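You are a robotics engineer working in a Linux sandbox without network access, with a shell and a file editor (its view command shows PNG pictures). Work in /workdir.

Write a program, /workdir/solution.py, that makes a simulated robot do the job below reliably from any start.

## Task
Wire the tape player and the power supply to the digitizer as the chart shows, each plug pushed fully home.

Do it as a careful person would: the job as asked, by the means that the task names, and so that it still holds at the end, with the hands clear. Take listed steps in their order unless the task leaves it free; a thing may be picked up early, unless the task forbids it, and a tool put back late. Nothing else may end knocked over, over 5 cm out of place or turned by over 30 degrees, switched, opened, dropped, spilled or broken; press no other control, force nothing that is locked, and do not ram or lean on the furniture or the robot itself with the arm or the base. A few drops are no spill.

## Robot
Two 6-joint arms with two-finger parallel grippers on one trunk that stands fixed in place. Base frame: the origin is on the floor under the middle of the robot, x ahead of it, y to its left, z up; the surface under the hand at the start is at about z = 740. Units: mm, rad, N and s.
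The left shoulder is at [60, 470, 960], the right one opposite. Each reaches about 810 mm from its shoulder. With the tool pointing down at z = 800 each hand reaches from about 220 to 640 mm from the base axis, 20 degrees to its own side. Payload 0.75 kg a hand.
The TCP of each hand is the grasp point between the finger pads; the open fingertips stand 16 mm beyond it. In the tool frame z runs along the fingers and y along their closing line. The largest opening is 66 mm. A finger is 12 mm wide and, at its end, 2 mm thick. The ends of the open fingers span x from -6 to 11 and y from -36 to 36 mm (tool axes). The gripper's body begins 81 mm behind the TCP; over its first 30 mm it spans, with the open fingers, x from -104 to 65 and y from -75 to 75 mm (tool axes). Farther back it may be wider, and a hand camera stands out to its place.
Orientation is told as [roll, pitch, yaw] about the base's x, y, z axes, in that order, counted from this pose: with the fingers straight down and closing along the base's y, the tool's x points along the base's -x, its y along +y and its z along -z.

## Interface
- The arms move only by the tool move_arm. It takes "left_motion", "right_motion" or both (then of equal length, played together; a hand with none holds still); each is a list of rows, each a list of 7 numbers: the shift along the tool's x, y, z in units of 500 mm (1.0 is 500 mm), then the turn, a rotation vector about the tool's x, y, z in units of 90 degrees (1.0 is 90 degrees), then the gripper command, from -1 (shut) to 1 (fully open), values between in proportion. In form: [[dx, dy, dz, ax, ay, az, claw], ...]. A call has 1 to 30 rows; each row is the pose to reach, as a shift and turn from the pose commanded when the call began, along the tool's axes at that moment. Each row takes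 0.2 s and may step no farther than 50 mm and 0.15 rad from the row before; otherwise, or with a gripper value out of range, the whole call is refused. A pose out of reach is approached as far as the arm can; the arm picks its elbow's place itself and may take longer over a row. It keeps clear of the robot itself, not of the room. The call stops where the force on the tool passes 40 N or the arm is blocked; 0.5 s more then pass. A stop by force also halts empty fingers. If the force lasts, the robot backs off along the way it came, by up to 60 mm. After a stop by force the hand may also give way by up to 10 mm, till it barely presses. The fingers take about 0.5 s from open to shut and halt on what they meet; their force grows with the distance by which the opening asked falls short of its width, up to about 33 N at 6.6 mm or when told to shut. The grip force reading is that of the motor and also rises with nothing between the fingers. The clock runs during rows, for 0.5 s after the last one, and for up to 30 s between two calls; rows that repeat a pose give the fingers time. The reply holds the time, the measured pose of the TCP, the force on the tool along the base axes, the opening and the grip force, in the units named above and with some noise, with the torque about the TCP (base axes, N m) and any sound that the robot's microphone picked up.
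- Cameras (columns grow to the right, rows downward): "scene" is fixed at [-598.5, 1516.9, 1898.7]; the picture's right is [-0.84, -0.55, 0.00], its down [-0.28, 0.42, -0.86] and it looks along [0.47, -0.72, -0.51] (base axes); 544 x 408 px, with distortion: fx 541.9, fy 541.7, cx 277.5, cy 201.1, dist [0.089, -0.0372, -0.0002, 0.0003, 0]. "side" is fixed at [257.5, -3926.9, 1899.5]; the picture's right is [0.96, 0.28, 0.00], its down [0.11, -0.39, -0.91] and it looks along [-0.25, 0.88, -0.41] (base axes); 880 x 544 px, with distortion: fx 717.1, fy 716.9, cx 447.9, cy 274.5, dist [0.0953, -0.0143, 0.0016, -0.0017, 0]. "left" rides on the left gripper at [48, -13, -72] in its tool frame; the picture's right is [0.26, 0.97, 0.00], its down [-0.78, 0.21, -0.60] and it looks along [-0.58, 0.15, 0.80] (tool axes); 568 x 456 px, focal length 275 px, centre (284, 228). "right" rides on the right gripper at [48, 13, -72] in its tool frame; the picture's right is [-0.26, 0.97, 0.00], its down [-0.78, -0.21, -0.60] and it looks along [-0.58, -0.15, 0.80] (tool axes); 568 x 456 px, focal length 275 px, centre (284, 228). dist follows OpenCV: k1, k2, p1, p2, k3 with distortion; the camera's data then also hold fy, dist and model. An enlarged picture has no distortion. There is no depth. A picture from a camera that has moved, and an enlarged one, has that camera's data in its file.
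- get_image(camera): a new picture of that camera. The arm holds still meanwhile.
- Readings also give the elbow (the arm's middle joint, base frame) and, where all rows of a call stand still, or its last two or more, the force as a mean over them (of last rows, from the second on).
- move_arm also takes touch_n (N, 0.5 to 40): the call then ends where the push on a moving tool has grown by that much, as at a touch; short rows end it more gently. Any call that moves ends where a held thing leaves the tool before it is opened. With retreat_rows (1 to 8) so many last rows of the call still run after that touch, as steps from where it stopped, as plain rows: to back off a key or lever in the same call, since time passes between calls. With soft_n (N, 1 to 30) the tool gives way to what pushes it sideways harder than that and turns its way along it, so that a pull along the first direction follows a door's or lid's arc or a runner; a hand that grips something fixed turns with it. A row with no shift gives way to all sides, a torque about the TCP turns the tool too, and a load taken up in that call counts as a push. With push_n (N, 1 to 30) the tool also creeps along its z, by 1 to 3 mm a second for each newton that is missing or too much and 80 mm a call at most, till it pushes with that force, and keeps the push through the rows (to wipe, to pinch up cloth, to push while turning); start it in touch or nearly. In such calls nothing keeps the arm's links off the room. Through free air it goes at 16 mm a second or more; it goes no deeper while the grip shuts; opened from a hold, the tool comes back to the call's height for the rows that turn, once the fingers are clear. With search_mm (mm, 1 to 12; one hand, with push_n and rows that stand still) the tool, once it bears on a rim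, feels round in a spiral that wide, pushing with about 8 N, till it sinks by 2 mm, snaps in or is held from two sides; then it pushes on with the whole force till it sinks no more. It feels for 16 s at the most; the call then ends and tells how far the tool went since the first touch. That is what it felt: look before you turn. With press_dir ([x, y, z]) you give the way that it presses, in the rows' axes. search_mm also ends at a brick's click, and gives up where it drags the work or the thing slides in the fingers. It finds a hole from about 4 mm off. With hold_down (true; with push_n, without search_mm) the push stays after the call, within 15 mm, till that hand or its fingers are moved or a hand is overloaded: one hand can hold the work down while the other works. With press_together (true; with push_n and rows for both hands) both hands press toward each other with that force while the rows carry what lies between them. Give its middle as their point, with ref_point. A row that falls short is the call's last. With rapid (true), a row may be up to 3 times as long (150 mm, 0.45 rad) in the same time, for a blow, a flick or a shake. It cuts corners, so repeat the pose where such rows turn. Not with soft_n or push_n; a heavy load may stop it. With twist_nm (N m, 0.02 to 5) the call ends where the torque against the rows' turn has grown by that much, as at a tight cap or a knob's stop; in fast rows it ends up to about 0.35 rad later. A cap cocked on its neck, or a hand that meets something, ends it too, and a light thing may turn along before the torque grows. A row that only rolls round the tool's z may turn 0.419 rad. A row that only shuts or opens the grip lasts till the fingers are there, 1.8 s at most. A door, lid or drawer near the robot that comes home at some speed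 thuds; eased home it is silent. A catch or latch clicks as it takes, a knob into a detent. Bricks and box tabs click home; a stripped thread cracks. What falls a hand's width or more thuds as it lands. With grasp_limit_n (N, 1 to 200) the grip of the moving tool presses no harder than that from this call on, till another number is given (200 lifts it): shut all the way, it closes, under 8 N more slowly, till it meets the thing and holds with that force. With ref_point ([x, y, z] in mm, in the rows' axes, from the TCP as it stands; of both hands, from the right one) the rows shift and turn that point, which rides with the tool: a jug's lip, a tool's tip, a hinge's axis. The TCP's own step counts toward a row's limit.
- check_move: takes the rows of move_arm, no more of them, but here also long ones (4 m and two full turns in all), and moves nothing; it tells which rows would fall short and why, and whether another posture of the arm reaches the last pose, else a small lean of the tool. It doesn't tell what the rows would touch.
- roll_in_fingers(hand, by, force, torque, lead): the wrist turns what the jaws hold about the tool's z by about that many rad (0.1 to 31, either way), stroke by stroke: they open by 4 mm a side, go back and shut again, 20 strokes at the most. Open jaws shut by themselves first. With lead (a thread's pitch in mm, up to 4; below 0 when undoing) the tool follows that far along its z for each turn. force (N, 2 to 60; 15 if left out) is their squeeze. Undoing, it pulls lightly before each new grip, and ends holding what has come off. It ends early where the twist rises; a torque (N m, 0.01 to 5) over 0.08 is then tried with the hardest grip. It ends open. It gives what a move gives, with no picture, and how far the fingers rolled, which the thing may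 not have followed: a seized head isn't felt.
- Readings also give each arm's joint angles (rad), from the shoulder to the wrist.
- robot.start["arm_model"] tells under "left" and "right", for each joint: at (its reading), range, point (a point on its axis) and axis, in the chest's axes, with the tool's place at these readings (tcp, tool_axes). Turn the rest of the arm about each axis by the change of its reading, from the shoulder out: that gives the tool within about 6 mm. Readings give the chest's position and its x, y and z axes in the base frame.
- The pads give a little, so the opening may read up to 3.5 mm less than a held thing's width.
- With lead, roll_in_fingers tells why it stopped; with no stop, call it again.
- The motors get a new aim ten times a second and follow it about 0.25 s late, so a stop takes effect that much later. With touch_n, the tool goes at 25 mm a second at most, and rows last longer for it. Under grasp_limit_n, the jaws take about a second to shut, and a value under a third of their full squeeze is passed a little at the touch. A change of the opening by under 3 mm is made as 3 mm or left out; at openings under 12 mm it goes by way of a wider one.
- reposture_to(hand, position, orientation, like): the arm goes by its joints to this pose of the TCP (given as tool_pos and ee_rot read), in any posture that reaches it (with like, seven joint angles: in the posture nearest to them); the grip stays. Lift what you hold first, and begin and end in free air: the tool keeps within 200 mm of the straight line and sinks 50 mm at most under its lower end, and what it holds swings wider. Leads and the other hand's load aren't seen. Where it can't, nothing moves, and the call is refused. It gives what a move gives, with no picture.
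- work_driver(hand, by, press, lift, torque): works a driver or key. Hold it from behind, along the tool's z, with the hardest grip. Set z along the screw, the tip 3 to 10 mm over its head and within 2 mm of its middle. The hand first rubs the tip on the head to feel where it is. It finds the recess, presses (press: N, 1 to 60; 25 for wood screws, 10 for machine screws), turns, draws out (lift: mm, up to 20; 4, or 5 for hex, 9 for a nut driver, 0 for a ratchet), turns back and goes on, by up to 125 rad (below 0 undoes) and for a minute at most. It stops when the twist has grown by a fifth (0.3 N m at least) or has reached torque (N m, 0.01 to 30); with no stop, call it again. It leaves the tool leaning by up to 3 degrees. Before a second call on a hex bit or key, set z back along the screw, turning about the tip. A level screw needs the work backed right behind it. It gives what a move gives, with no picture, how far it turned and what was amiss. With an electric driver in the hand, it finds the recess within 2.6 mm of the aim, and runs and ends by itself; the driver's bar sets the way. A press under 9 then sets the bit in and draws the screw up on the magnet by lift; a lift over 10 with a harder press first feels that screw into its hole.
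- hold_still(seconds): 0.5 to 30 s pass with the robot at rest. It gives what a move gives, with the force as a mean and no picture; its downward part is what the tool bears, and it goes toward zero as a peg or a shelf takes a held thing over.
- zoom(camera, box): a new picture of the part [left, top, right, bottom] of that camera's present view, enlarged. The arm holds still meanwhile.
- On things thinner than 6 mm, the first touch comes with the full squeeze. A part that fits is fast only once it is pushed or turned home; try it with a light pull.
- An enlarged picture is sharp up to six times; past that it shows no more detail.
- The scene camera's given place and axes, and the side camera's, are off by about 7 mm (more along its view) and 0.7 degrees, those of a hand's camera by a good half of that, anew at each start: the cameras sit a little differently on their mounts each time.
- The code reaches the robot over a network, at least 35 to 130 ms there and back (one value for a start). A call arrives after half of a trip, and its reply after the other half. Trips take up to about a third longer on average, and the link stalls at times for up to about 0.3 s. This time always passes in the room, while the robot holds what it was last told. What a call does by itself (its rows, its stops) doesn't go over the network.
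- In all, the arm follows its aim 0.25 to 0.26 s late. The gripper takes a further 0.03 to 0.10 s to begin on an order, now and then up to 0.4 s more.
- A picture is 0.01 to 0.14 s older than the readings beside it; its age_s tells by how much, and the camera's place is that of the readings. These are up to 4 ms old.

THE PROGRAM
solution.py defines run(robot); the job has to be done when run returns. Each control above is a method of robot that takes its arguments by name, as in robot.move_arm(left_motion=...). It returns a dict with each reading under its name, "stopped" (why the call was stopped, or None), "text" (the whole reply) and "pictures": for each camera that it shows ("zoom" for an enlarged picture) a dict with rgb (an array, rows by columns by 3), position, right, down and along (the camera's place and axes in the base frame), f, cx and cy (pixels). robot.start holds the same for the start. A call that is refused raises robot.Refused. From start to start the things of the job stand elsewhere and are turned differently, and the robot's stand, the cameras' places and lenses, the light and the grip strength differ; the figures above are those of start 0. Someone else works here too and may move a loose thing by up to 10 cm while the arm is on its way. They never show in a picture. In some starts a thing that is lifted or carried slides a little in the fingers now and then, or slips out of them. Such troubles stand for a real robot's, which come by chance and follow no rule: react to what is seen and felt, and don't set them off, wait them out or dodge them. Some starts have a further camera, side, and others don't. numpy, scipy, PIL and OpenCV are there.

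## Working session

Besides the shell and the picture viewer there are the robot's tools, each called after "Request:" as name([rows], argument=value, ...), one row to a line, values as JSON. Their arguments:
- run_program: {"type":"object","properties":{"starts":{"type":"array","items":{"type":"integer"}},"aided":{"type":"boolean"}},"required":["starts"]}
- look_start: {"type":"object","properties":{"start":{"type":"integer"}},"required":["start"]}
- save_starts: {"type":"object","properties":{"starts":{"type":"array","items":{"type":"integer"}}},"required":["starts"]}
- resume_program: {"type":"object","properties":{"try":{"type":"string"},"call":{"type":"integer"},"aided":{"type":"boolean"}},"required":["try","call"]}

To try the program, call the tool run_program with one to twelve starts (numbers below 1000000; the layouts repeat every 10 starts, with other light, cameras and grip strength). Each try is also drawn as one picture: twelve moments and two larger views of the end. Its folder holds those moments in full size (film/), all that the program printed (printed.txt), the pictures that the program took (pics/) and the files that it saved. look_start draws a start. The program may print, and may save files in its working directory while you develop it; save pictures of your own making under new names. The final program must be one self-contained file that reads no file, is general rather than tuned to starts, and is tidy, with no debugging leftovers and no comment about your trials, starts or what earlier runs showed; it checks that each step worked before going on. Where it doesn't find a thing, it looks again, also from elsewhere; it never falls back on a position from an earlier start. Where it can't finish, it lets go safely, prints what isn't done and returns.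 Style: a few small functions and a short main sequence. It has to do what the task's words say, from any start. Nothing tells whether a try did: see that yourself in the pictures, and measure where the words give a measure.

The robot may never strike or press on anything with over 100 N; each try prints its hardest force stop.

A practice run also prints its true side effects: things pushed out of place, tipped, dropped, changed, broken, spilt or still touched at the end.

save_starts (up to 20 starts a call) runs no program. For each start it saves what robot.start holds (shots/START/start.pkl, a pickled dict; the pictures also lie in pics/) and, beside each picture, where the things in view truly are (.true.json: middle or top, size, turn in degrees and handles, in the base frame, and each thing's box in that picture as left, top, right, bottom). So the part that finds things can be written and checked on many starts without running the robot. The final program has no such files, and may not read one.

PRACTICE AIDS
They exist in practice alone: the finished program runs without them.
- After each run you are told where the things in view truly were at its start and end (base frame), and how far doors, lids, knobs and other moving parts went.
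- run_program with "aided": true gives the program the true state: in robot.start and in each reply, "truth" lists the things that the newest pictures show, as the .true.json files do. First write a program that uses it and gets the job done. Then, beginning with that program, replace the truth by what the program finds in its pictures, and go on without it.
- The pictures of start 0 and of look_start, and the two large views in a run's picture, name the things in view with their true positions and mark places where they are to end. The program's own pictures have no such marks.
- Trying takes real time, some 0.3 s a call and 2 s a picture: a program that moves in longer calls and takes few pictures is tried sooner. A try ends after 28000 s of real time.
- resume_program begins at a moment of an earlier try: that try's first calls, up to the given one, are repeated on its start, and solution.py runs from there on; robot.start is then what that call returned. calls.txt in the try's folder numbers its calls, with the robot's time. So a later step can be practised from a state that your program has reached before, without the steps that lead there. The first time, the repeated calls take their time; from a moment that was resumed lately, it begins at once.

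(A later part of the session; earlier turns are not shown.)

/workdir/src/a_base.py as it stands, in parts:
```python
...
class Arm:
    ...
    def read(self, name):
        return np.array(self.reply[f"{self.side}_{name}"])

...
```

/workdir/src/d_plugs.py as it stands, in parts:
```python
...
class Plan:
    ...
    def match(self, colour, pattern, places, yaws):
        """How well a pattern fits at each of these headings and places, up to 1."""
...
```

Request:
run_program(starts=[0,9,3,1,7], aided=true)

```text
start 0: the program ran to its end; ended at 1163 s after 666 calls; force stops 0; side effects: none; picture: runs/014_start0/film.png
truly, at the start (base frame, mm): yellow lead middle [413.0, 141.0, 743.0]; yellow plug middle [440.0, 354.0, 746.0], turned -7.0 degrees; yellow plug middle [384.0, -71.0, 746.0], turned 172.0 degrees; white lead middle [366.0, 146.0, 743.0]; white plug middle [393.0, 388.0, 746.0], turned -7.0 degrees; white plug middle [328.0, -94.0, 747.0], turned 173.0 degrees; red lead middle [339.0, 120.0, 743.0]; red plug middle [309.0, 402.0, 746.0], turned 11.0 degrees; red plug middle [369.0, -163.0, 746.0], turned 12.0 degrees; black lead middle [435.0, -137.0, 743.0]; black plug middle [423.0, 55.0, 746.0], turned -179.0 degrees; black plug middle [447.0, -328.0, 746.0], turned 174.0 degrees; digitizer middle [559.0, -66.0, 777.0], turned -88.0 degrees; power supply middle [576.0, -305.0, 777.0], turned -106.0 degrees
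truly, at the end (base frame, mm): yellow lead middle [420.0, 115.0, 767.0]; yellow plug middle [497.0, 146.0, 785.0], turned 96.0 degrees; yellow plug middle [551.0, 33.0, 785.0], turned -106.0 degrees; white lead middle [408.0, 58.0, 760.0]; white plug middle [491.0, 191.0, 785.0], turned -82.0 degrees; white plug middle [538.0, -10.0, 785.0], turned 95.0 degrees; red lead middle [374.0, 71.0, 758.0]; red plug middle [486.0, 236.0, 785.0], turned -33.0 degrees; red plug middle [524.0, -52.0, 785.0], turned -142.0 degrees; black lead middle [453.0, -137.0, 772.0]; black plug middle [502.0, -113.0, 785.0], turned 74.0 degrees; black plug middle [495.0, -280.0, 785.0], turned 71.0 degrees
done []

start 9: the program crashed; ended at 1933 s after 1141 calls; force stops 1, the hardest at 40 N; side effects: none; picture: runs/014_start9/film.png
truly, at the start (base frame, mm): yellow lead middle [418.0, 174.0, 743.0]; yellow plug middle [445.0, 386.0, 746.0], turned -5.0 degrees; yellow plug middle [389.0, -37.0, 746.0], turned 172.0 degrees; white lead middle [408.0, 19.0, 744.0]; white plug middle [361.0, 249.0, 746.0], turned 33.0 degrees; white plug middle [384.0, -222.0, 746.0], turned 175.0 degrees; red lead middle [320.0, 38.0, 743.0]; red plug middle [346.0, 321.0, 746.0], turned -2.0 degrees; red plug middle [293.0, -245.0, 746.0], turned -1.0 degrees; black lead middle [424.0, -126.0, 743.0]; black plug middle [459.0, 63.0, 746.0], turned 166.0 degrees; black plug middle [388.0, -314.0, 746.0], turned 161.0 degrees; power supply middle [544.0, -271.0, 777.0], turned -89.0 degrees; digitizer middle [595.0, -70.0, 777.0], turned -90.0 degrees; tape player middle [632.0, 264.0, 785.0], turned -91.0 degrees
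truly, at the end (base frame, mm): yellow lead middle [419.0, 34.0, 762.0]; yellow plug middle [493.0, 145.0, 785.0], turned -92.0 degrees; yellow plug middle [546.0, -39.0, 784.0], turned 134.0 degrees; white lead middle [459.0, 3.0, 765.0]; white plug middle [493.0, 190.0, 785.0], turned -91.0 degrees; white plug middle [564.0, -81.0, 785.0], turned -74.0 degrees; red lead middle [429.0, 32.0, 760.0]; red plug middle [494.0, 235.0, 785.0], turned 86.0 degrees; red plug middle [579.0, -124.0, 785.0], turned 117.0 degrees; black lead middle [490.0, -163.0, 750.0]; black plug middle [590.0, -187.0, 782.0], turned 93.0 degrees; black plug middle [571.0, -181.0, 747.0], turned 68.0 degrees
Traceback (most recent call last):
  File "solution.py", line 1565, in run
    _run(_Spy(robot))
    ~~~~^^^^^^^^^^^^^
  File "solution.py", line 1521, in run
    cell.park(arm)
    ~~~~~~~~~^^^^^
  File "solution.py", line 880, in park
    self.travel(arm, rest)
    ~~~~~~~~~~~^^^^^^^^^^^
  File "solution.py", line 875, in travel
    raise Trouble(f"the {arm.side} arm did not get through: {arm.reply['stopped']}")
<run_path>.Trouble: the right arm did not get through: None

start 3: the program ran to its end; ended at 1803 s after 1032 calls; force stops 12, the hardest at 40 N; side effects: none; picture: runs/014_start3/film.png
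truly, at the start (base frame, mm): yellow lead middle [551.0, 146.0, 746.0]; yellow plug middle [716.0, 274.0, 746.0], turned -48.0 degrees; yellow plug middle [353.0, 89.0, 748.0], turned 105.0 degrees; white lead middle [413.0, 109.0, 743.0]; white plug middle [624.0, 232.0, 747.0], turned -71.0 degrees; white plug middle [205.0, -19.0, 746.0], turned 123.0 degrees; red lead middle [469.0, 135.0, 744.0]; red plug middle [688.0, 314.0, 746.0], turned 131.0 degrees; red plug middle [274.0, -64.0, 746.0], turned -31.0 degrees; black lead middle [361.0, 22.0, 744.0]; black plug middle [451.0, 189.0, 746.0], turned 143.0 degrees; black plug middle [281.0, -151.0, 746.0], turned -27.0 degrees; digitizer middle [496.0, -163.0, 777.0], turned -130.0 degrees; power supply middle [326.0, -291.0, 777.0], turned -143.0 degrees; wiring chart middle [531.0, -434.0, 882.0], turned -140.0 degrees
truly, at the end (base frame, mm): yellow lead middle [468.0, 6.0, 764.0]; yellow plug middle [611.0, 11.0, 785.0], turned -126.0 degrees; yellow plug middle [521.0, -88.0, 785.0], turned -132.0 degrees; white lead middle [344.0, -28.0, 754.0]; white plug middle [488.0, -118.0, 785.0], turned -131.0 degrees; white plug middle [128.0, -49.0, 747.0], turned 96.0 degrees; red lead middle [469.0, 52.0, 756.0]; red plug middle [664.0, 83.0, 784.0], turned 43.0 degrees; red plug middle [461.0, -155.0, 785.0], turned 50.0 degrees; black lead middle [295.0, -158.0, 763.0]; black plug middle [412.0, -200.0, 786.0], turned -136.0 degrees; black plug middle [306.0, -255.0, 783.0], turned -159.0 degrees; power supply middle [357.0, -329.0, 777.0], turned -146.0 degrees; wiring chart middle [531.0, -434.0, 882.0], turned -140.0 degrees
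NOT DONE [('tape player', 'white'), ('digitizer', 'black')]

start 1: the program ran to its end; ended at 834 s after 477 calls; force stops 2, the hardest at 40 N; side effects: none; picture: runs/014_start1/film.png
truly, at the start (base frame, mm): yellow lead middle [436.0, 22.0, 743.0]; yellow plug middle [456.0, 222.0, 746.0], turned 14.0 degrees; yellow plug middle [362.0, -175.0, 746.0], turned 163.0 degrees; white lead middle [403.0, 86.0, 743.0]; white plug middle [366.0, 324.0, 746.0], turned -174.0 degrees; white plug middle [436.0, -151.0, 746.0], turned -3.0 degrees; red lead middle [322.0, -81.0, 743.0]; red plug middle [381.0, 197.0, 747.0], turned -152.0 degrees; red plug middle [264.0, -359.0, 746.0], turned -8.0 degrees; black lead middle [352.0, -91.0, 743.0]; black plug middle [434.0, 68.0, 747.0], turned -57.0 degrees; black plug middle [331.0, -278.0, 746.0], turned 174.0 degrees; power supply middle [514.0, -343.0, 777.0], turned -118.0 degrees; digitizer middle [563.0, -119.0, 777.0], turned -94.0 degrees; tape player middle [614.0, 219.0, 785.0], turned -91.0 degrees
truly, at the end (base frame, mm): yellow lead middle [374.0, -46.0, 755.0]; yellow plug middle [495.0, 84.0, 784.0], turned 97.0 degrees; yellow plug middle [340.0, -250.0, 747.0], turned -9.0 degrees; white lead middle [392.0, -42.0, 759.0]; white plug middle [493.0, 129.0, 785.0], turned -83.0 degrees; white plug middle [475.0, -142.0, 785.0], turned -147.0 degrees; red lead middle [392.0, -41.0, 758.0]; red plug middle [492.0, 174.0, 785.0], turned 84.0 degrees; red plug middle [492.0, -183.0, 785.0], turned 114.0 degrees; black lead middle [383.0, -239.0, 767.0]; black plug middle [507.0, -245.0, 784.0], turned -69.0 degrees; black plug middle [440.0, -304.0, 786.0], turned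 -115.0 degrees; power supply middle [515.0, -343.0, 777.0], turned -118.0 degrees
NOT DONE [('digitizer', 'yellow')]

start 7: the program ran to its end; ended at 2184 s after 1293 calls; force stops 0; side effects: none; picture: runs/014_start7/film.png
truly, at the start (base frame, mm): yellow lead middle [478.0, 220.0, 743.0]; yellow plug middle [459.0, 433.0, 746.0], turned 5.0 degrees; yellow plug middle [495.0, 7.0, 746.0], turned -176.0 degrees; white lead middle [307.0, -21.0, 743.0]; white plug middle [316.0, 223.0, 746.0], turned -2.0 degrees; white plug middle [296.0, -265.0, 746.0], turned 177.0 degrees; red lead middle [423.0, 87.0, 743.0]; red plug middle [429.0, 369.0, 746.0], turned 176.0 degrees; red plug middle [475.0, -185.0, 746.0], turned 25.0 degrees; black lead middle [399.0, -123.0, 743.0]; black plug middle [427.0, 67.0, 746.0], turned 172.0 degrees; black plug middle [371.0, -312.0, 746.0], turned -1.0 degrees; tape player middle [659.0, 260.0, 785.0], turned -93.0 degrees; digitizer middle [600.0, -69.0, 777.0], turned -88.0 degrees; power supply middle [583.0, -289.0, 777.0], turned -91.0 degrees
truly, at the end (base frame, mm): yellow lead middle [447.0, 105.0, 758.0]; yellow plug middle [516.0, 147.0, 785.0], turned 87.0 degrees; yellow plug middle [549.0, -18.0, 750.0], turned -93.0 degrees; white lead middle [428.0, 59.0, 760.0]; white plug middle [519.0, 192.0, 785.0], turned 87.0 degrees; white plug middle [561.0, -52.0, 785.0], turned -86.0 degrees; red lead middle [440.0, 31.0, 760.0]; red plug middle [521.0, 236.0, 785.0], turned -79.0 degrees; red plug middle [567.0, -97.0, 785.0], turned 102.0 degrees; black lead middle [469.0, -194.0, 767.0]; black plug middle [569.0, -161.0, 786.0], turned -110.0 degrees; black plug middle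 [519.0, -302.0, 785.0], turned 63.0 degrees
NOT DONE [('digitizer', 'yellow')]
```

```bash
cd /workdir; grep -v "saw\|held" runs/014_start0/notes.txt | cut -c1-170
```

```text
[58] calibration 48 2.8 7.62 740.24
[60] find power supply 149 0.92 0.63 [ 13.6 23.1 -0.3 -0.3 -0.1 -18.4]
[93] STEP wire -1.03
[93] JOB red [ 368.1 -158.8 746.7] right 24.0 digitizer
[106] find digitizer 168 0.96 0.0 [ 0.3 0.4 -0. -0.2 -0. -0.3]
[106] roll 0.0
[109] tip [-11.8 -0.9 -1.8] 37 1.0 [-0.5 0.2 0.1 0.3] F -5.92
[115] tip [-3.8 0.7 1.4] 52 0.98 [ 0.4 -0.2 -0.5 -0.3] F 0.51
[120] tip [-3.4 0.2 -0.6] 50 1.0 [ 0.1 -0. 0.2 0.1] F -3.56
[122] tip [ 4.3 0.2 -0.2] 64 0.98 [ 0. 0.1 0.1 -0.1] F -8.81
[122] push 0
[124] tip [ 8.7 0.1 -0.2] 69 1.0 [ 0.3 0.1 0. -0.1] F -16.64
[124] push 7
[126] tip [ 9.8 0.1 -0.1] 70 1.0 [-0.2 0.1 -0.2 0. ] F -23.85
[126] push 10
[128] tip [9.6 0.1 0. ] 69 1.0 [ 0. -0.1 0. 0. ] F -22.82
[128] push 12
[130] tip [14. -0.1 -0.2] 69 1.0 [ 0.4 0.3 0.4 -0.1] F -22.21
[135] gap digitizer red 135 0.81 83 0.97 [ 0.2 0.3 -0.4 0. -0.9 -0.9]
[140] STEP wire -0.33
[140] JOB yellow [382.7 -67. 746.7] left 24.0 digitizer
[142] TROUBLE the yellow plug does not lie as it did
[142] STEP wire -0.12
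[142] JOB white [325.3 -93.9 746.7] right 24.0 digitizer
[158] find digitizer 165 0.94 0.0 [-0.7 -0.3 -0.5 -0.2 0.2 0.1]
[158] roll 0.0
[161] tip [-10. -0.8 -1.8] 32 1.0 [-0.4 0.2 0.2 0.6] F -6.61
[167] tip [-4.4 0.1 0. ] 44 0.98 [ 0.5 -0.1 -0.2 -0.4] F -4.83
[169] tip [3.3 0.1 0.4] 50 0.98 [ 0.2 0.4 -0.1 0. ] F -11.34
[169] push 0
[171] tip [8.1 0.2 0.3] 55 0.98 [-0.1 -0.3 -0. 0.1] F -16.56
[171] push 7
[173] tip [9.3 0.2 0.4] 55 0.98 [-0. 0.1 -0.1 -0.1] F -22.93
[173] push 10
[175] tip [13.5 -0.1 0.4] 56 0.97 [-0.1 -0.2 0.1 -0. ] F -16.8
[180] gap digitizer white 122 0.83 83 0.97 [-0.6 0.2 0.4 -0. 1.9 -0.8]
[188] STEP wire 0.15
[188] JOB black [ 447.1 -326.3 746.7] right 24.0 power supply
[201] find power supply 68 0.94 0.15 [-0.8 0.2 0.5 0.1 0.1 0.7]
[201] roll -10.0
[204] tip [-13.2 -1. -1.6] 36 1.0 [ 0.2 0.1 -0.1 -0.1] F -5.79
[208] tip [-3.9 0.2 0.7] 44 1.0 [ 0.1 -0.1 -0.1 0. ] F 4.1
[210] tip [ 4. -0.1 -0.2] 48 1.0 [-0.1 0.3 -0. -0. ] F -6.45
[210] push 0
[212] tip [ 4.3 -0.2 -0.6] 46 0.98 [ 0.2 0. -0.1 0. ] F -15.25
[212] push 7
[214] tip [ 6.8 -0.2 -0.6] 48 0.98 [-0.1 -0. -0. -0. ] F -18.32
[214] push 10
[216] tip [ 9.1 -0.1 -0.3] 47 0.98 [-1. -0.1 0. -0. ] F -16.75
[221] gap power supply black 85 0.83 74 0.86 [-0.1 -0.1 -0.3 0. -1.7 -1.6]
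[226] STEP wire 0.21
[226] JOB black [421.5 50. 746.7] right 24.0 digitizer
[240] find digitizer 112 0.84 0.6 [ 0.7 0.3 -0.4 -0. -0. 0.1]
[240] roll 0.0
[243] tip [-11.5 0.7 -0.3] 34 1.0 [-0.8 -0.2 0.3 0.1] F -5.93
[246] tip [-3.3 -0.1 0.1] 40 0.98 [ 0.1 -0.2 -0.3 -0.2] F -6.17
[248] tip [ 3.6 -0.1 -0.3] 39 0.97 [ 0.8 -0.4 0. 0.3] F -11.24
[248] push 0
[250] tip [ 4. -0.1 -0.7] 39 1.0 [ 0. 0.2 -0.3 0.1] F -17.8
[250] push 7
[252] tip [ 6.8 -0.2 -0.5] 37 1.0 [-0.1 -0.1 0.2 -0. ] F -21.56
[252] push 10
[254] tip [10.5 -0.5 -0.4] 36 1.0 [ 0.1 -0.1 0.1 0. ] F -13.54
[259] gap digitizer black 86 0.91 73 0.85 [ 0.1 0.5 -0.1 -0. -1.6 -1.7]
[259] STEP wire 0.39
[259] JOB white [385.9 359.9 746.7] left 24.0 tape player
[263] TROUBLE the white plug does not lie as it did
[289] STEP wire -0.77
[289] JOB white [364.6 249.9 746.7] left 24.0 tape player
[304] find tape player 149 0.99 0.05 [ 0.5 -0.8 -0. 0.1 -0. 0.1]
[304] roll 0.0
[307] tip [-11.9 0.8 -2.4] 33 1.0 [-0.9 0.5 0.6 -0. ] F -7.19
[312] tip [-2.8 -0.2 -0.4] 35 1.0 [-0.2 -0.1 0.1 -0.1] F 1.31
[314] tip [ 4.1 -0.1 -0.2] 46 0.98 [ 0.3 -0. -0.2 0.1] F -8.9
[314] push 0
[316] tip [ 8.4 -0.2 -0.1] 50 1.0 [ 0.3 -0.1 -0.2 -0.2] F -16.19
[316] push 7
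[318] tip [10. -0.2 -0. ] 48 1.0 [ 0.2 0.1 -0.1 -0. ] F -20.19
[318] push 10
[320] tip [13.7 -0. 0.3] 56 1.0 [ 0.3 -0.1 -0.1 -0.1] F -15.04
[325] gap tape player white 129 0.96 84 0.98 [-0.4 -0. 0.2 -0. 0.4 0.2]
[325] STEP wire 0.69
[325] JOB red [310.7 358.9 746.7] left 24.0 tape player
[336] find tape player 224 0.95 0.7 [-0.5 -0.4 -0.1 -0.1 0.1 -0.1]
[336] roll 10.0
[339] tip [-11.8 -0.4 1.2] 34 1.0 [ 0.1 0.1 -0. 0.2] F -5.19
[343] tip [-3.4 -0.1 0.6] 35 1.0 [-0. -0.3 -0.1 -0. ] F -0.39
[345] tip [3.2 0.2 0.4] 33 1.0 [ 0.1 0.4 -0. 0. ] F -7.72
[345] push 0
[347] tip [ 7.3 -0.1 0.7] 32 1.0 [ 1.2 0.3 -0.4 0.1] F -14.59
[347] push 7
[349] tip [11.9 -0.2 0.7] 30 1.0 [-0.6 -0.1 0.1 0.1] F -14.69
[349] push 10
[351] tip [13.8 -0.2 0.5] 29 1.0 [-0.1 -0. 0. -0.2] F -14.28
[356] gap tape player red 80 0.96 78 0.91 [-0.2 -0.1 0. -0. 0.1 0.6]
[356] STEP wire 2.39
[356] JOB yellow [437.4 351.9 746.7] left 24.0 tape player
[371] find tape player 136 0.83 0.6 [-0.4 -0. -0.1 -0.1 0. -0.2]
[371] roll 0.0
[374] tip [-10.6 0.4 -0.4] 35 1.0 [-0. 0.1 0.3 0.1] F -3.71
[378] tip [-3. 0.1 0.2] 38 0.97 [ 0.1 -0.1 -0. -0. ] F -5.55
[380] tip [ 3.3 -0. 0.2] 39 0.97 [ 0.1 0.1 -0. 0.1] F -9.25
[380] push 0
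[382] tip [ 7.9 -0.1 0.2] 40 1.0 [ 0.1 0.2 -0.4 0. ] F -13.82
[382] push 7
[384] tip [ 8.7 -0.1 0.5] 39 1.0 [ 0.3 -0. -0.1 -0.1] F -18.22
[384] push 10
[386] tip [13.4 -0.1 0.4] 38 1.0 [-0.1 -0.2 0.2 0.2] F -16.85
[391] gap tape player yellow 82 0.93 86 1.0 [-0.6 -0. 0. -0. 0.4 0.4]
[399] STEP pull_clear 11.18
[402] PULL yellow [372.7 -62.6 746.7] True right [395.2 -7.5 746.7] 10.0 [-117.5 96.1 0. ]
[411] pinch 2.4
[414] pulled 2.1
[444] STEP seek_end 20.0
[502] PULL yellow [221.1 69.6 746.7] True left [272.9 80.3 746.7] 10.0 [160.5 -31. 0. ]
[510] pinch 2.1
[513] pulled 2.1
[520] STEP wire 0.68
[520] JOB yellow [354.4 38.3 746.7] left 24.0 digitizer
[537] find digitizer 96 0.77 0.6 [ 0.5 -0.9 0.2 0.1 -0.2 0.1]
[540] find digitizer 102 0.74 0.6 [-0.6 -0.1 -0.2 0.1 -0.1 -0.1]
[540] roll 0.0
[543] tip [-13.8 -1. -0.4] 29 1.0 [ 1. 0.4 -0.1 -0.4] F -4.47
[548] tip [-3.1 -0.4 0.2] 33 1.0 [-0.4 -0.1 0.1 0.1] F 2.91
[550] tip [ 3. -0.1 0.4] 35 1.0 [-0. 0.1 -0. -0. ] F -11.93
[550] push 0
[552] tip [ 6.9 -0.1 0.4] 36 1.0 [ 0.1 0. -0.1 -0.1] F -15.42
[552] push 7
[554] tip [8.4 0. 0.2] 34 1.0 [ 0.1 0.1 -0.1 0.2] F -23.92
[554] push 10
[556] tip [8.8 0.1 0.2] 34 1.0 [ 0.2 -0. -0.2 -0.1] F -23.48
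[556] push 12
[558] tip [9. 0.1 0.1] 34 1.0 [ 1. 0.6 0. -0.1] F -24.13
[558] push 14
[560] tip [10.4 0.9 -1. ] 38 0.9 [13. 6. 0.4 -2.7] F -7.99
[560] push 16
[562] tip [10.3 1.1 -1.1] 38 0.93 [12. 6.5 0.1 -3.2] F -18.16
[567] gap digitizer yellow 115 0.94 86 0.98 [-4.8 -0. -0. 0. -0.6 0.9]
[576] tip [ 8.9 0.1 -0. ] 32 1.0 [-1.2 -0.2 0.3 -0.5] F 2.65
[576] push 0
[578] tip [ 8.7 0.2 -0.2] 29 0.91 [ 0.3 0.2 -0.1 -0.1] F -17.33
[578] push 7
[580] tip [9.1 0.2 0. ] 30 0.94 [ 2.6 0.5 -0.1 -0.4] F -21.98
[580] push 10
[582] tip [ 9.7 0.4 -0. ] 35 0.92 [ 4.7 1.9 -0. -1.2] F -21.09
[582] push 12
[584] tip [9.4 0.5 0.1] 39 0.95 [ 8.4 4.4 -0.1 -2.3] F -11.12
[584] push 14
[586] tip [9.3 0.5 0.1] 36 0.86 [ 8.1 3.3 -0. -2. ] F -15.4
[591] gap tape player red 84 0.92 84 0.98 [-0.2 -0.2 -0.2 0. -0.6 0.1]
[593] gap tape player white 71 0.87 85 0.99 [-0.5 -0.1 -0.2 0. -0.5 0.3]
[595] gap tape player yellow 85 0.92 85 0.99 [-0.5 0.1 -0. -0. 0.3 -0.4]
[597] gap digitizer yellow 117 0.93 84 0.97 [-4.9 0. -0.1 0. -0.6 0.6]
[604] descended 1.98 [1.2 0.4 1.3]
[607] tip [8.5 0.1 0.3] 26 0.93 [-0.1 -0.1 -0.1 -0.3] F -0.84
[607] push 0
[609] tip [ 9.1 0.2 -0.8] 26 0.96 [ 0.2 -0.1 -0.1 -0.2] F -23.34
[609] push 7
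[611] tip [ 9.5 0.4 -0.8] 30 0.94 [ 2. 0.6 0.1 -0.5] F -25.5
[611] push 10
[613] tip [ 8.8 0.3 -0.2] 33 0.92 [ 4.7 1.9 -0. -1. ] F -15.06
[613] push 12
[615] tip [ 9.5 0.5 -0.6] 35 0.95 [ 6.3 2.5 -0. -1.7] F -25.42
[615] push 14
[617] tip [ 9.3 0.7 -0.7] 37 0.93 [ 6.9 3.1 -0.1 -1.8] F -22.4
[622] gap tape player red 88 0.97 78 0.91 [-0.3 -0.2 -0. 0. -0.2 -0.1]
[624] gap tape player white 77 0.9 84 0.98 [-0.6 -0.1 -0.1 0. -0.3 0.3]
[626] gap tape player yellow 81 0.91 85 0.99 [-0.5 0.2 -0.2 0. 0.8 -0.2]
[628] gap digitizer yellow 114 0.9 83 0.95 [-5.2 -0. -0.1 0. -0.6 0.6]
[635] tip [ 8.5 -0.2 0.4] 24 0.89 [-0.4 0.3 -0.4 -0.3] F -7.3
[635] push 0
[637] tip [ 8.7 -0.3 0.5] 25 0.93 [ 0.4 -0.4 0.1 -0. ] F -25.39
[637] push 7
[639] tip [10.1 -0. 0.2] 31 1.0 [ 1.4 0.7 0.1 -0.4] F -29.44
[639] push 10
[641] tip [10.5 0.1 0. ] 31 0.97 [ 1.9 0.9 0.1 -0.7] F -25.98
[641] push 12
[643] tip [13.8 0.1 0.3] 30 1.0 [ 0.9 -0.2 0.1 -0.3] F -11.57
[648] gap tape player red 84 0.9 76 0.88 [-0.2 -0.2 -0. 0. -0.5 -0.1]
[650] gap tape player white 80 0.91 85 0.99 [-0.7 -0.1 -0. -0. 0.1 0.4]
[652] gap tape player yellow 95 0.92 86 1.0 [-0.5 0.1 -0.1 -0. 0.4 -0.5]
[654] gap digitizer yellow 121 0.89 83 0.95 [-0.1 0. -0.1 0. -1.5 1.1]
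[656] gap digitizer white 139 0.94 82 0.94 [-0.7 -0.3 0.4 0. -0.2 1.5]
[658] gap digitizer red 146 0.84 90 1.0 [ 0.2 -0.1 -0.2 -0. -0.4 0.8]
[662] gap digitizer black 76 0.87 72 0.83 [-0. 0.1 -0. 0. -1.7 -1.7]
[664] gap power supply black 84 0.81 76 0.88 [-0.6 0.5 -0.1 -0. -1.3 -3.4]
cpu 83 s, 255 pictures
```

View /workdir/runs/014_start0/film.png

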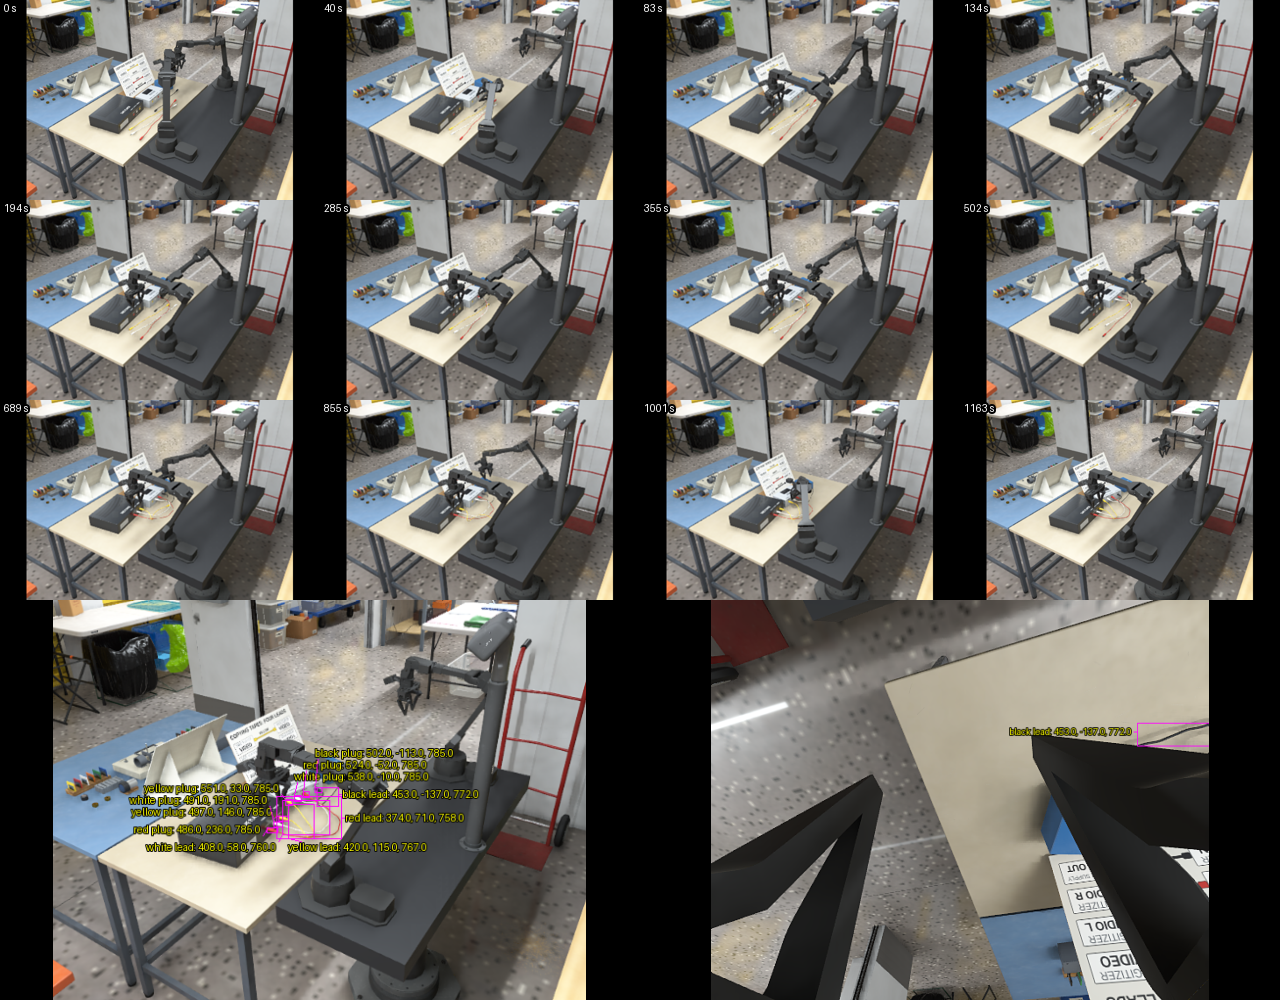

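```bash
cd /workdir && cat > dev/nn.py <<'E'
"compact notes: nn.py RUNDIR [from [to]]"
import sys,re
L=open(sys.argv[1]+'/notes.txt').read().split('\n'); a=int(sys.argv[2]) if len(sys.argv)>2 else 0; b=int(sys.argv[3]) if len(sys.argv)>3 else 1e9
out=[];cur=''
for l in L:
    m=re.match(r'\[(\d+)\] (\S+)(.*)',l)
    if not m: out.append(cur); cur=l[:150]; continue
    i,k,r=int(m[1]),m[2],m[3]
    if not a<=i<=b or k in('saw','STEP'): continue
    num=lambda s:[float(x) for x in re.findall(r'-?\d+\.?\d*(?:e-?\d+)?',s)]
    if k=='tip':
        v=num(r); cur+=f' {v[0]:.1f}'+(f'({v[1]:.0f},{v[2]:.0f})' if max(abs(v[1]),abs(v[2]))>1.3 and v[0]>-6 else '')+(f'<{v[5]:.0f}>' if abs(v[5])>1.6 else '')
    elif k=='push': cur+=f' p{r.strip()}:'
    elif k=='roll': cur+=f' roll{num(r)[0]:.0f}'
    elif k=='find':
        v=num(r); cur+=' find'+(f'({v[0]:.0f},{v[1]},{v[2]},d={v[3]:.0f},{v[4]:.0f})' if v[1]<.7 or max(abs(v[3]),abs(v[4]))>3 else '')
    elif k=='gap': v=num(r); cur+=f' gap[{r.split()[0][:3]} {re.search("red|white|yellow|black",r)[0][0]}]{-v[4]:.1f}'+(f'q{v[3]}' if v[3]<.7 else '')
    elif k in('JOB','PULL','calibration'): out.append(cur); cur=f'[{i}] {k} '+re.sub(r'(\d)\.\d*',r'\1',r.replace('746.7','')).strip()
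    else: cur+=f' |[{i}] {k}{r[:70]}|'
out.append(cur); print('\n'.join(o for o in out if o))
E
for s in 9 1; do python3 dev/nn.py runs/014_start$s; echo; done
```

```text
[58] calibration 45 3 6 742 find(141,0.88,0.55,d=-53,38)
[83] JOB white [ 385 -215 748] right 24 digitizer |[91] held 11.7 71 0.82 [-0.9 -0.1 1.9 0. -1.8 0.1]| |[93] held 11.7 72 0.73 [ 1.4 -0.3 -0.8 -0. -0.2 -0.3]| find roll0 -14.6 -1.5(1,2) -3.3 4.5 p0: 9.3 p7: 11.1 p10: 11.4 p12: 14.0 gap[dig w]1.5 |[127] held 11.7 68 0.93 [ 0.4 -0.2 1.3 0. -0.2 -0.5]| 12.8
[136] JOB white [353 270 748] left 24 tape player |[144] held 11.7 80 0.87 [-1.1 0.1 0.6 -0. -1.4 -0.8]| |[147] held 11.7 85 0.85 [-0.1 0.2 0.1 -0. -0.2 0.8]| find roll10 -12.5 -2.9 4.1 p0: 8.5 p7: 10.2 p10: 12.9 gap[tap w]0.7
[168] JOB red [ 293 -238 748] right 24 digitizer |[183] held 11.3 76 0.96 [-2.2 -0.1 1.4 0. -0.3 0.1]| |[185] held 11.3 76 0.92 [ 0.2 -0.1 -0.2 -0. -0.7 -0.2]| find roll0 -14.2 -3.1 3.5 p0: 8.7 p7: 10.0 p10: 10.4 p12: 14.1 gap[dig r]-0.2
[215] JOB black [ 389 -309 748] right 24 power supply |[229] held 11.3 60 0.78 [-1.6 0.1 1.3 -0. -2.1 1.2]| |[231] held 11.3 56 0.73 [-0.2 -0.2 0.1 0. 0.9 -1. ]| find roll-20 -13.5 -3.7 4.7 p0: 4.5 p7: 9.5 gap[pow b]-0.4
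[256] JOB black [428 8 748] right 16 digitizer |[267] held 11.7 57 0.63 [ 2. -0.2 -0.4 0. 2.8 -0. ]| |[269] held 11.7 31 0.32 [-2.5 -0.2 1.3 0. 2.8 -0.5]| |[269] trouble in hand the black plug is not held well| |[269] laying down [ 394.4 -147.8 748.7] 1.41| |[274] TROUBLE the black plug is not held well|
[319] JOB red [333 265 748] left 24 tape player |[329] held 11.3 76 0.87 [ 0.3 0.3 -0.2 -0. -1.4 -0.2]| |[331] held 11.3 74 0.86 [-0.7 0.1 0.4 -0. 0.2 0.6]| find roll10 -14.1 -2.3 3.5 p0: 8.0 p7: 11.1 p10: 13.5 gap[tap r]0.3
[360] JOB yellow [387 -28 748] left 24 digitizer |[369] held 11.7 83 0.83 [-1. 0.5 0.2 0. -1.9 0.2]| |[371] held 11.7 86 0.91 [-0.3 -0.2 0. -0. 0.6 -0.5]| find(131,0.73,0.6,d=-12,-16) |[374] held 11.7 85 0.9 [-0.1 -0. 0. -0. 0. -0. ]| find roll-10 -13.8 -3.0 1.2 -5.1(-1,4) -3.1(-0,2) 3.2 p0: 6.8 p7: 10.3(1,-2)<2> p10: 10.3(1,-2)<6> p12: 9.5<8> gap[dig y]5.8 |[412] held 11.3 63 0.89 [-0.9 -0. 0.5 -0. -2. 0.2]| 8.0 p0: 8.5 p7: 8.3<2> p10: 8.7<4> p12: 8.6<6> p14: 8.2<5> p16: 8.2<11>
[443] JOB yellow [422 317 748] left 24 tape player |[451] held 11.3 82 0.96 [ 0.1 0.2 -0.2 -0. -0.9 -0.7]| |[453] held 11.3 81 0.96 [-0.3 0.1 0.1 0. 0.1 0.6]| find roll0 -13.4 -3.9 3.8 p0: 8.7 p7: 9.7 p10: 14.0 gap[tap y]0.7
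[548] PULL black [231 412 748] True right [333 -88 748] 10 [ 60 -275 0 ] |[558] pinch 2.7| |[562] pulled 2.7|
[652] PULL black [229 487 748] False right [ 345 -246 748] 10 [ 68 -78 0 ] |[660] pinch 2.7| |[663] pulled 2.7|
[745] PULL black [229 260 748] True right [ 254 -415 748] 40 [295 -8 0 ] |[749] TROUBLE the black cable does not lie as it did| |[805] TROUBLE the black lead can't be drawn clear|
[867] PULL black [230 319 748] False right [ 326 -291 748] 10 [ 87 -53 0 ] |[878] pinch 2.0| |[881] pulled 2.0|
[890] PULL black [ 460 -226 748] True right [ 436 -271 748] 10 [-100 123 0 ] |[898] descended 2.95 [0.9 0.6 2. ]| |[899] pinch 3.9| |[902] pulled 0.0|
[908] JOB black [ 384 -160 748] right 24 digitizer |[917] held 11.7 61 0.78 [ 0.1 -0.3 -0.2 -0. 2.1 -0.4]| |[919] held 11.7 55 0.65 [-0. -0. 0.3 0. -5.1 0.7]| find roll0 -14.4 -2.3 4.5 p0: 4.9 p7: 6.6 p10: 6.9<6> p12: 6.8<6> p14: 6.7<10> gap[dig b]-1.6q0.37 gap[dig b]-1.4q0.33 gap[dig b]4.8q0.33
[950] JOB black [ 384 -111 748] right 24 digitizer |[960] held 11.3 62 0.82 [ 0.8 -0.1 0.4 0. -1.4 0.7]| |[962] held 11.7 62 0.72 [ 0.8 -0.1 -0.2 0. -2.8 0.5]| find roll0 -12.7 -3.0(4,2) -4.6(3,1) -2.8(3,2) -2.4(2,3) -2.2(1,3) -2.6(1,2) -2.5(1,3) -2.3(1,3) -2.2(1,3) -2.6(1,2) |[1028] !! move_arm stopped in row 3 (right hand): the force on the tool passed | -2.2(1,2) -3.0(-0,2) -2.9(-0,2) -2.8(-0,2) -3.0(-0,2) -3.4 -2.3(1,2) -3.1 3.1 p0: 5.6 p7: 6.6 p10: 6.9<2> p12: 7.0<3> p14: 6.7<5> p16: 6.7<7> gap[dig b]5.9q0.36 gap[dig b]5.6 |[1104] descended 1.6 [-0.1 0.9 1. ]| |[1106] held 11.3 76 0.9 [ 1.3 -0. -0.6 0. -11.4 1.3]| 4.9 p0: 5.0 p7: 4.9<2> p10: 4.2<5> p12: 5.2<7> p14: 4.8<9> |[1121] TROUBLE the right arm did not get through: None| |[1125] TROUBLE the right arm did not get through: None| |[1129] TROUBLE the right arm did not get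 through: None| |[1133] TROUBLE the right arm did not get through: None| |[1137] TROUBLE the right arm did not get through: None|
Traceback (most recent call last):
  File "solution.py", line 1565, in run
    _run(_Spy(robot))
    ~~~~^^^^^^^^^^^^^
  File "solution.py", line 1521, in run
    cell.park(arm)
    ~~~~~~~~~^^^^^
  File "solution.py", line 880, in park
    self.travel(arm, rest)
    ~~~~~~~~~~~^^^^^^^^^^^
  File "solution.py", line 875, in travel
    raise Trouble(f"the {arm.side} arm did not get through: {arm.reply['stopped']}")
<run_path>.Trouble: the right arm did not get through: None
cpu 143 s, 421 pictures

[58] calibration 46 2 6 738 find(160,0.93,0.6,d=-24,41)
[73] JOB black [433 67 744] right 24 digitizer |[81] held 11.8 65 0.77 [ 0.7 -0.1 0.2 0. -1.3 1. ]| |[83] held 11.8 64 0.77 [-0.2 0. 0. -0. 0.7 -0.1]| find roll-10 -13.2 -2.1 3.2 p0: 4.7 p7: 6.5 p10: 7.3 p12: 7.4 p14: 7.0<10> p16: 6.9<12> gap[dig b]5.3 |[118] held 11.6 56 0.69 [ 0.7 -0.1 0.9 -0. -4.3 0.5]| 4.4 p0: |[121] held 11.6 51 0.59 [ 0.2 -0.3 0.4 0. -0.9 -0.9]| 4.8 p7: 6.4(-0,-2) p10: 5.1<5> p12: 4.1<8> p14: 3.8<9>
[135] JOB white [ 435 -149 744] right 24 digitizer |[143] held 11.7 73 0.87 [-0.7 -0.2 1.3 0. -0.8 0.1]| |[145] held 11.7 79 0.89 [ 0.3 -0.1 -0.1 0. -0.5 -0.2]| find(156,0.88,0.0,d=-8,0) roll0 -14.7 -2.5 3.7 p0: 8.2 p7: 9.9 p10: 10.7 p12: 13.9 gap[dig w]0.4
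[173] JOB black [ 309 -314 744] right 24 power supply |[184] held 11.7 56 0.68 [ 0.4 -0.2 0.4 -0. -1.6 0.3]| |[186] held 11.7 60 0.68 [ 0. -0.2 -0. -0. 0.3 -0.6]| find roll-10 -13.3 -2.5 2.9 p0: 4.3 p7: 6.5 p10: |[201] held 11.7 50 0.6 [-0.2 0. 0.1 -0. 0.3 -0.1]| 6.7 p12: |[203] held 11.7 49 0.58 [ 0.2 -0.1 -0.2 0. -0.1 -0.1]| 10.5 gap[pow b]-0.1
[208] JOB white [367 290 744] left 24 tape player |[218] held 11.7 77 0.93 [-0.2 -0.1 0.8 0. -1.4 -0.5]| |[220] held 11.7 74 0.9 [-0.2 0.2 0.1 0. 0. 0.6]| find roll0 -13.0 -2.3 4.1 p0: 8.7 p7: 9.8 p10: 13.0 gap[tap w]0.4
[240] JOB red [382 193 744] left 24 tape player |[248] held 11.7 77 0.95 [ 0.2 -0.1 -0.3 -0. -1.6 -0.5]| |[250] held 11.7 72 0.89 [-0.3 0.1 0.2 0. 0. 0.3]| find roll10 -13.6 -3.9 -3.2 3.7 p0: 7.9 p7: 9.1 p10: 13.4 gap[tap r]0.2
[284] JOB red [ 275 -289 744] right 24 digitizer |[295] held 11.7 73 0.84 [-0.4 -0.3 0.8 0. -1. 0.1]| |[297] held 11.7 81 0.88 [ 0.1 -0.2 -0.1 0. -0.3 -0.5]| find roll-10 -13.5 -3.6 3.2 p0: 8.3 p7: 10.3 p10: 14.3 gap[dig r]-0.3
[320] PULL yellow [ 359 -174 744] True left [ 382 -101 744] 40 [-84 406 0 ] |[324] TROUBLE the yellow cable does not lie as it did|
[327] PULL yellow [458 218 744] True right [405 -38 744] 10 [-147 -444 0 ] |[339] pinch 3.0| |[341] !! move_arm stopped in row 22 (right hand): the force on the tool passed| |[342] pulled 2.9| |[346] !! move_arm stopped in row 9 (right hand): the force on the tool passed | |[346] TROUBLE the right arm did not get through: stopped in row 9 (right hand): the|
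[357] JOB yellow [450 109 744] left 24 tape player |[368] descended 1.79 [-0.5 -1.2 1.1]| |[371] held 11.7 80 0.98 [ 0.8 -0. -1.4 0. -1.4 -0.3]| |[373] held 11.7 81 0.98 [-0.1 0.2 0.1 -0. -0.2 0.6]| find(110,0.92,0.6,d=-3,-10) roll0 -11.5 -3.3 3.3 p0: 4.2(0,-2) p7: 5.1(1,-6) p10: |[390] held 11.6 54 0.59 [-0.8 0.1 0.1 -0. -0.4 0.2]| 5.6(2,-9) p12: 5.7(2,-10) p14: 6.5(2,-9) p16: |[396] held 11.7 58 0.57 [ 1.2 0.3 1. 0. -0.2 0.5]| 10.3(3,-8)<2> p19: |[398] held 11.8 56 0.55 [-1.5 0.1 0. -0. 0.3 -0.2]| 9.9(3,-8)<2> p22: |[401] held 11.8 54 0.53 [-2.2 0.1 -0.3 0. 0.6 -0.3]| 9.8(3,-8)<3> p26: |[404] held 11.8 58 0.57 [-3. 0.1 -0.5 0. 2.1 -0.6]| 13.9(0,-8)<2> |[409] gap: box unclear 32 0.34| find(329,0.89,0.6,d=4,-2) gap[tap y]9.1 |[419] descended 1.55 [ 0.4 -0.3 1.1]| |[421] held 11.8 72 0.87 [-0.8 0.3 -1.6 -0. -4.2 1.2]| 5.0 p0: 6.1 p7: 6.3 p10: 6.5(1,-2) p12: 6.4(1,-1) p14: 7.3(1,-2) p16: 7.6(1,-2) p19: 7.5(1,-2) p22: 10.2 p26: 9.9<5>
[454] PULL yellow [ 337 -248 744] True left [421 -33 744] 25 [-26 161 0 ] |[458] TROUBLE the yellow cable does not lie as it did| |[463] TROUBLE the yellow lead can't be drawn clear| |[466] TROUBLE the yellow lead can't be drawn clear| |[469] TROUBLE the yellow lead can't be drawn clear| |[472] TROUBLE the yellow lead can't be drawn clear| |[475] TROUBLE the yellow lead can't be drawn clear|
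cpu 69 s, 182 pictures
```

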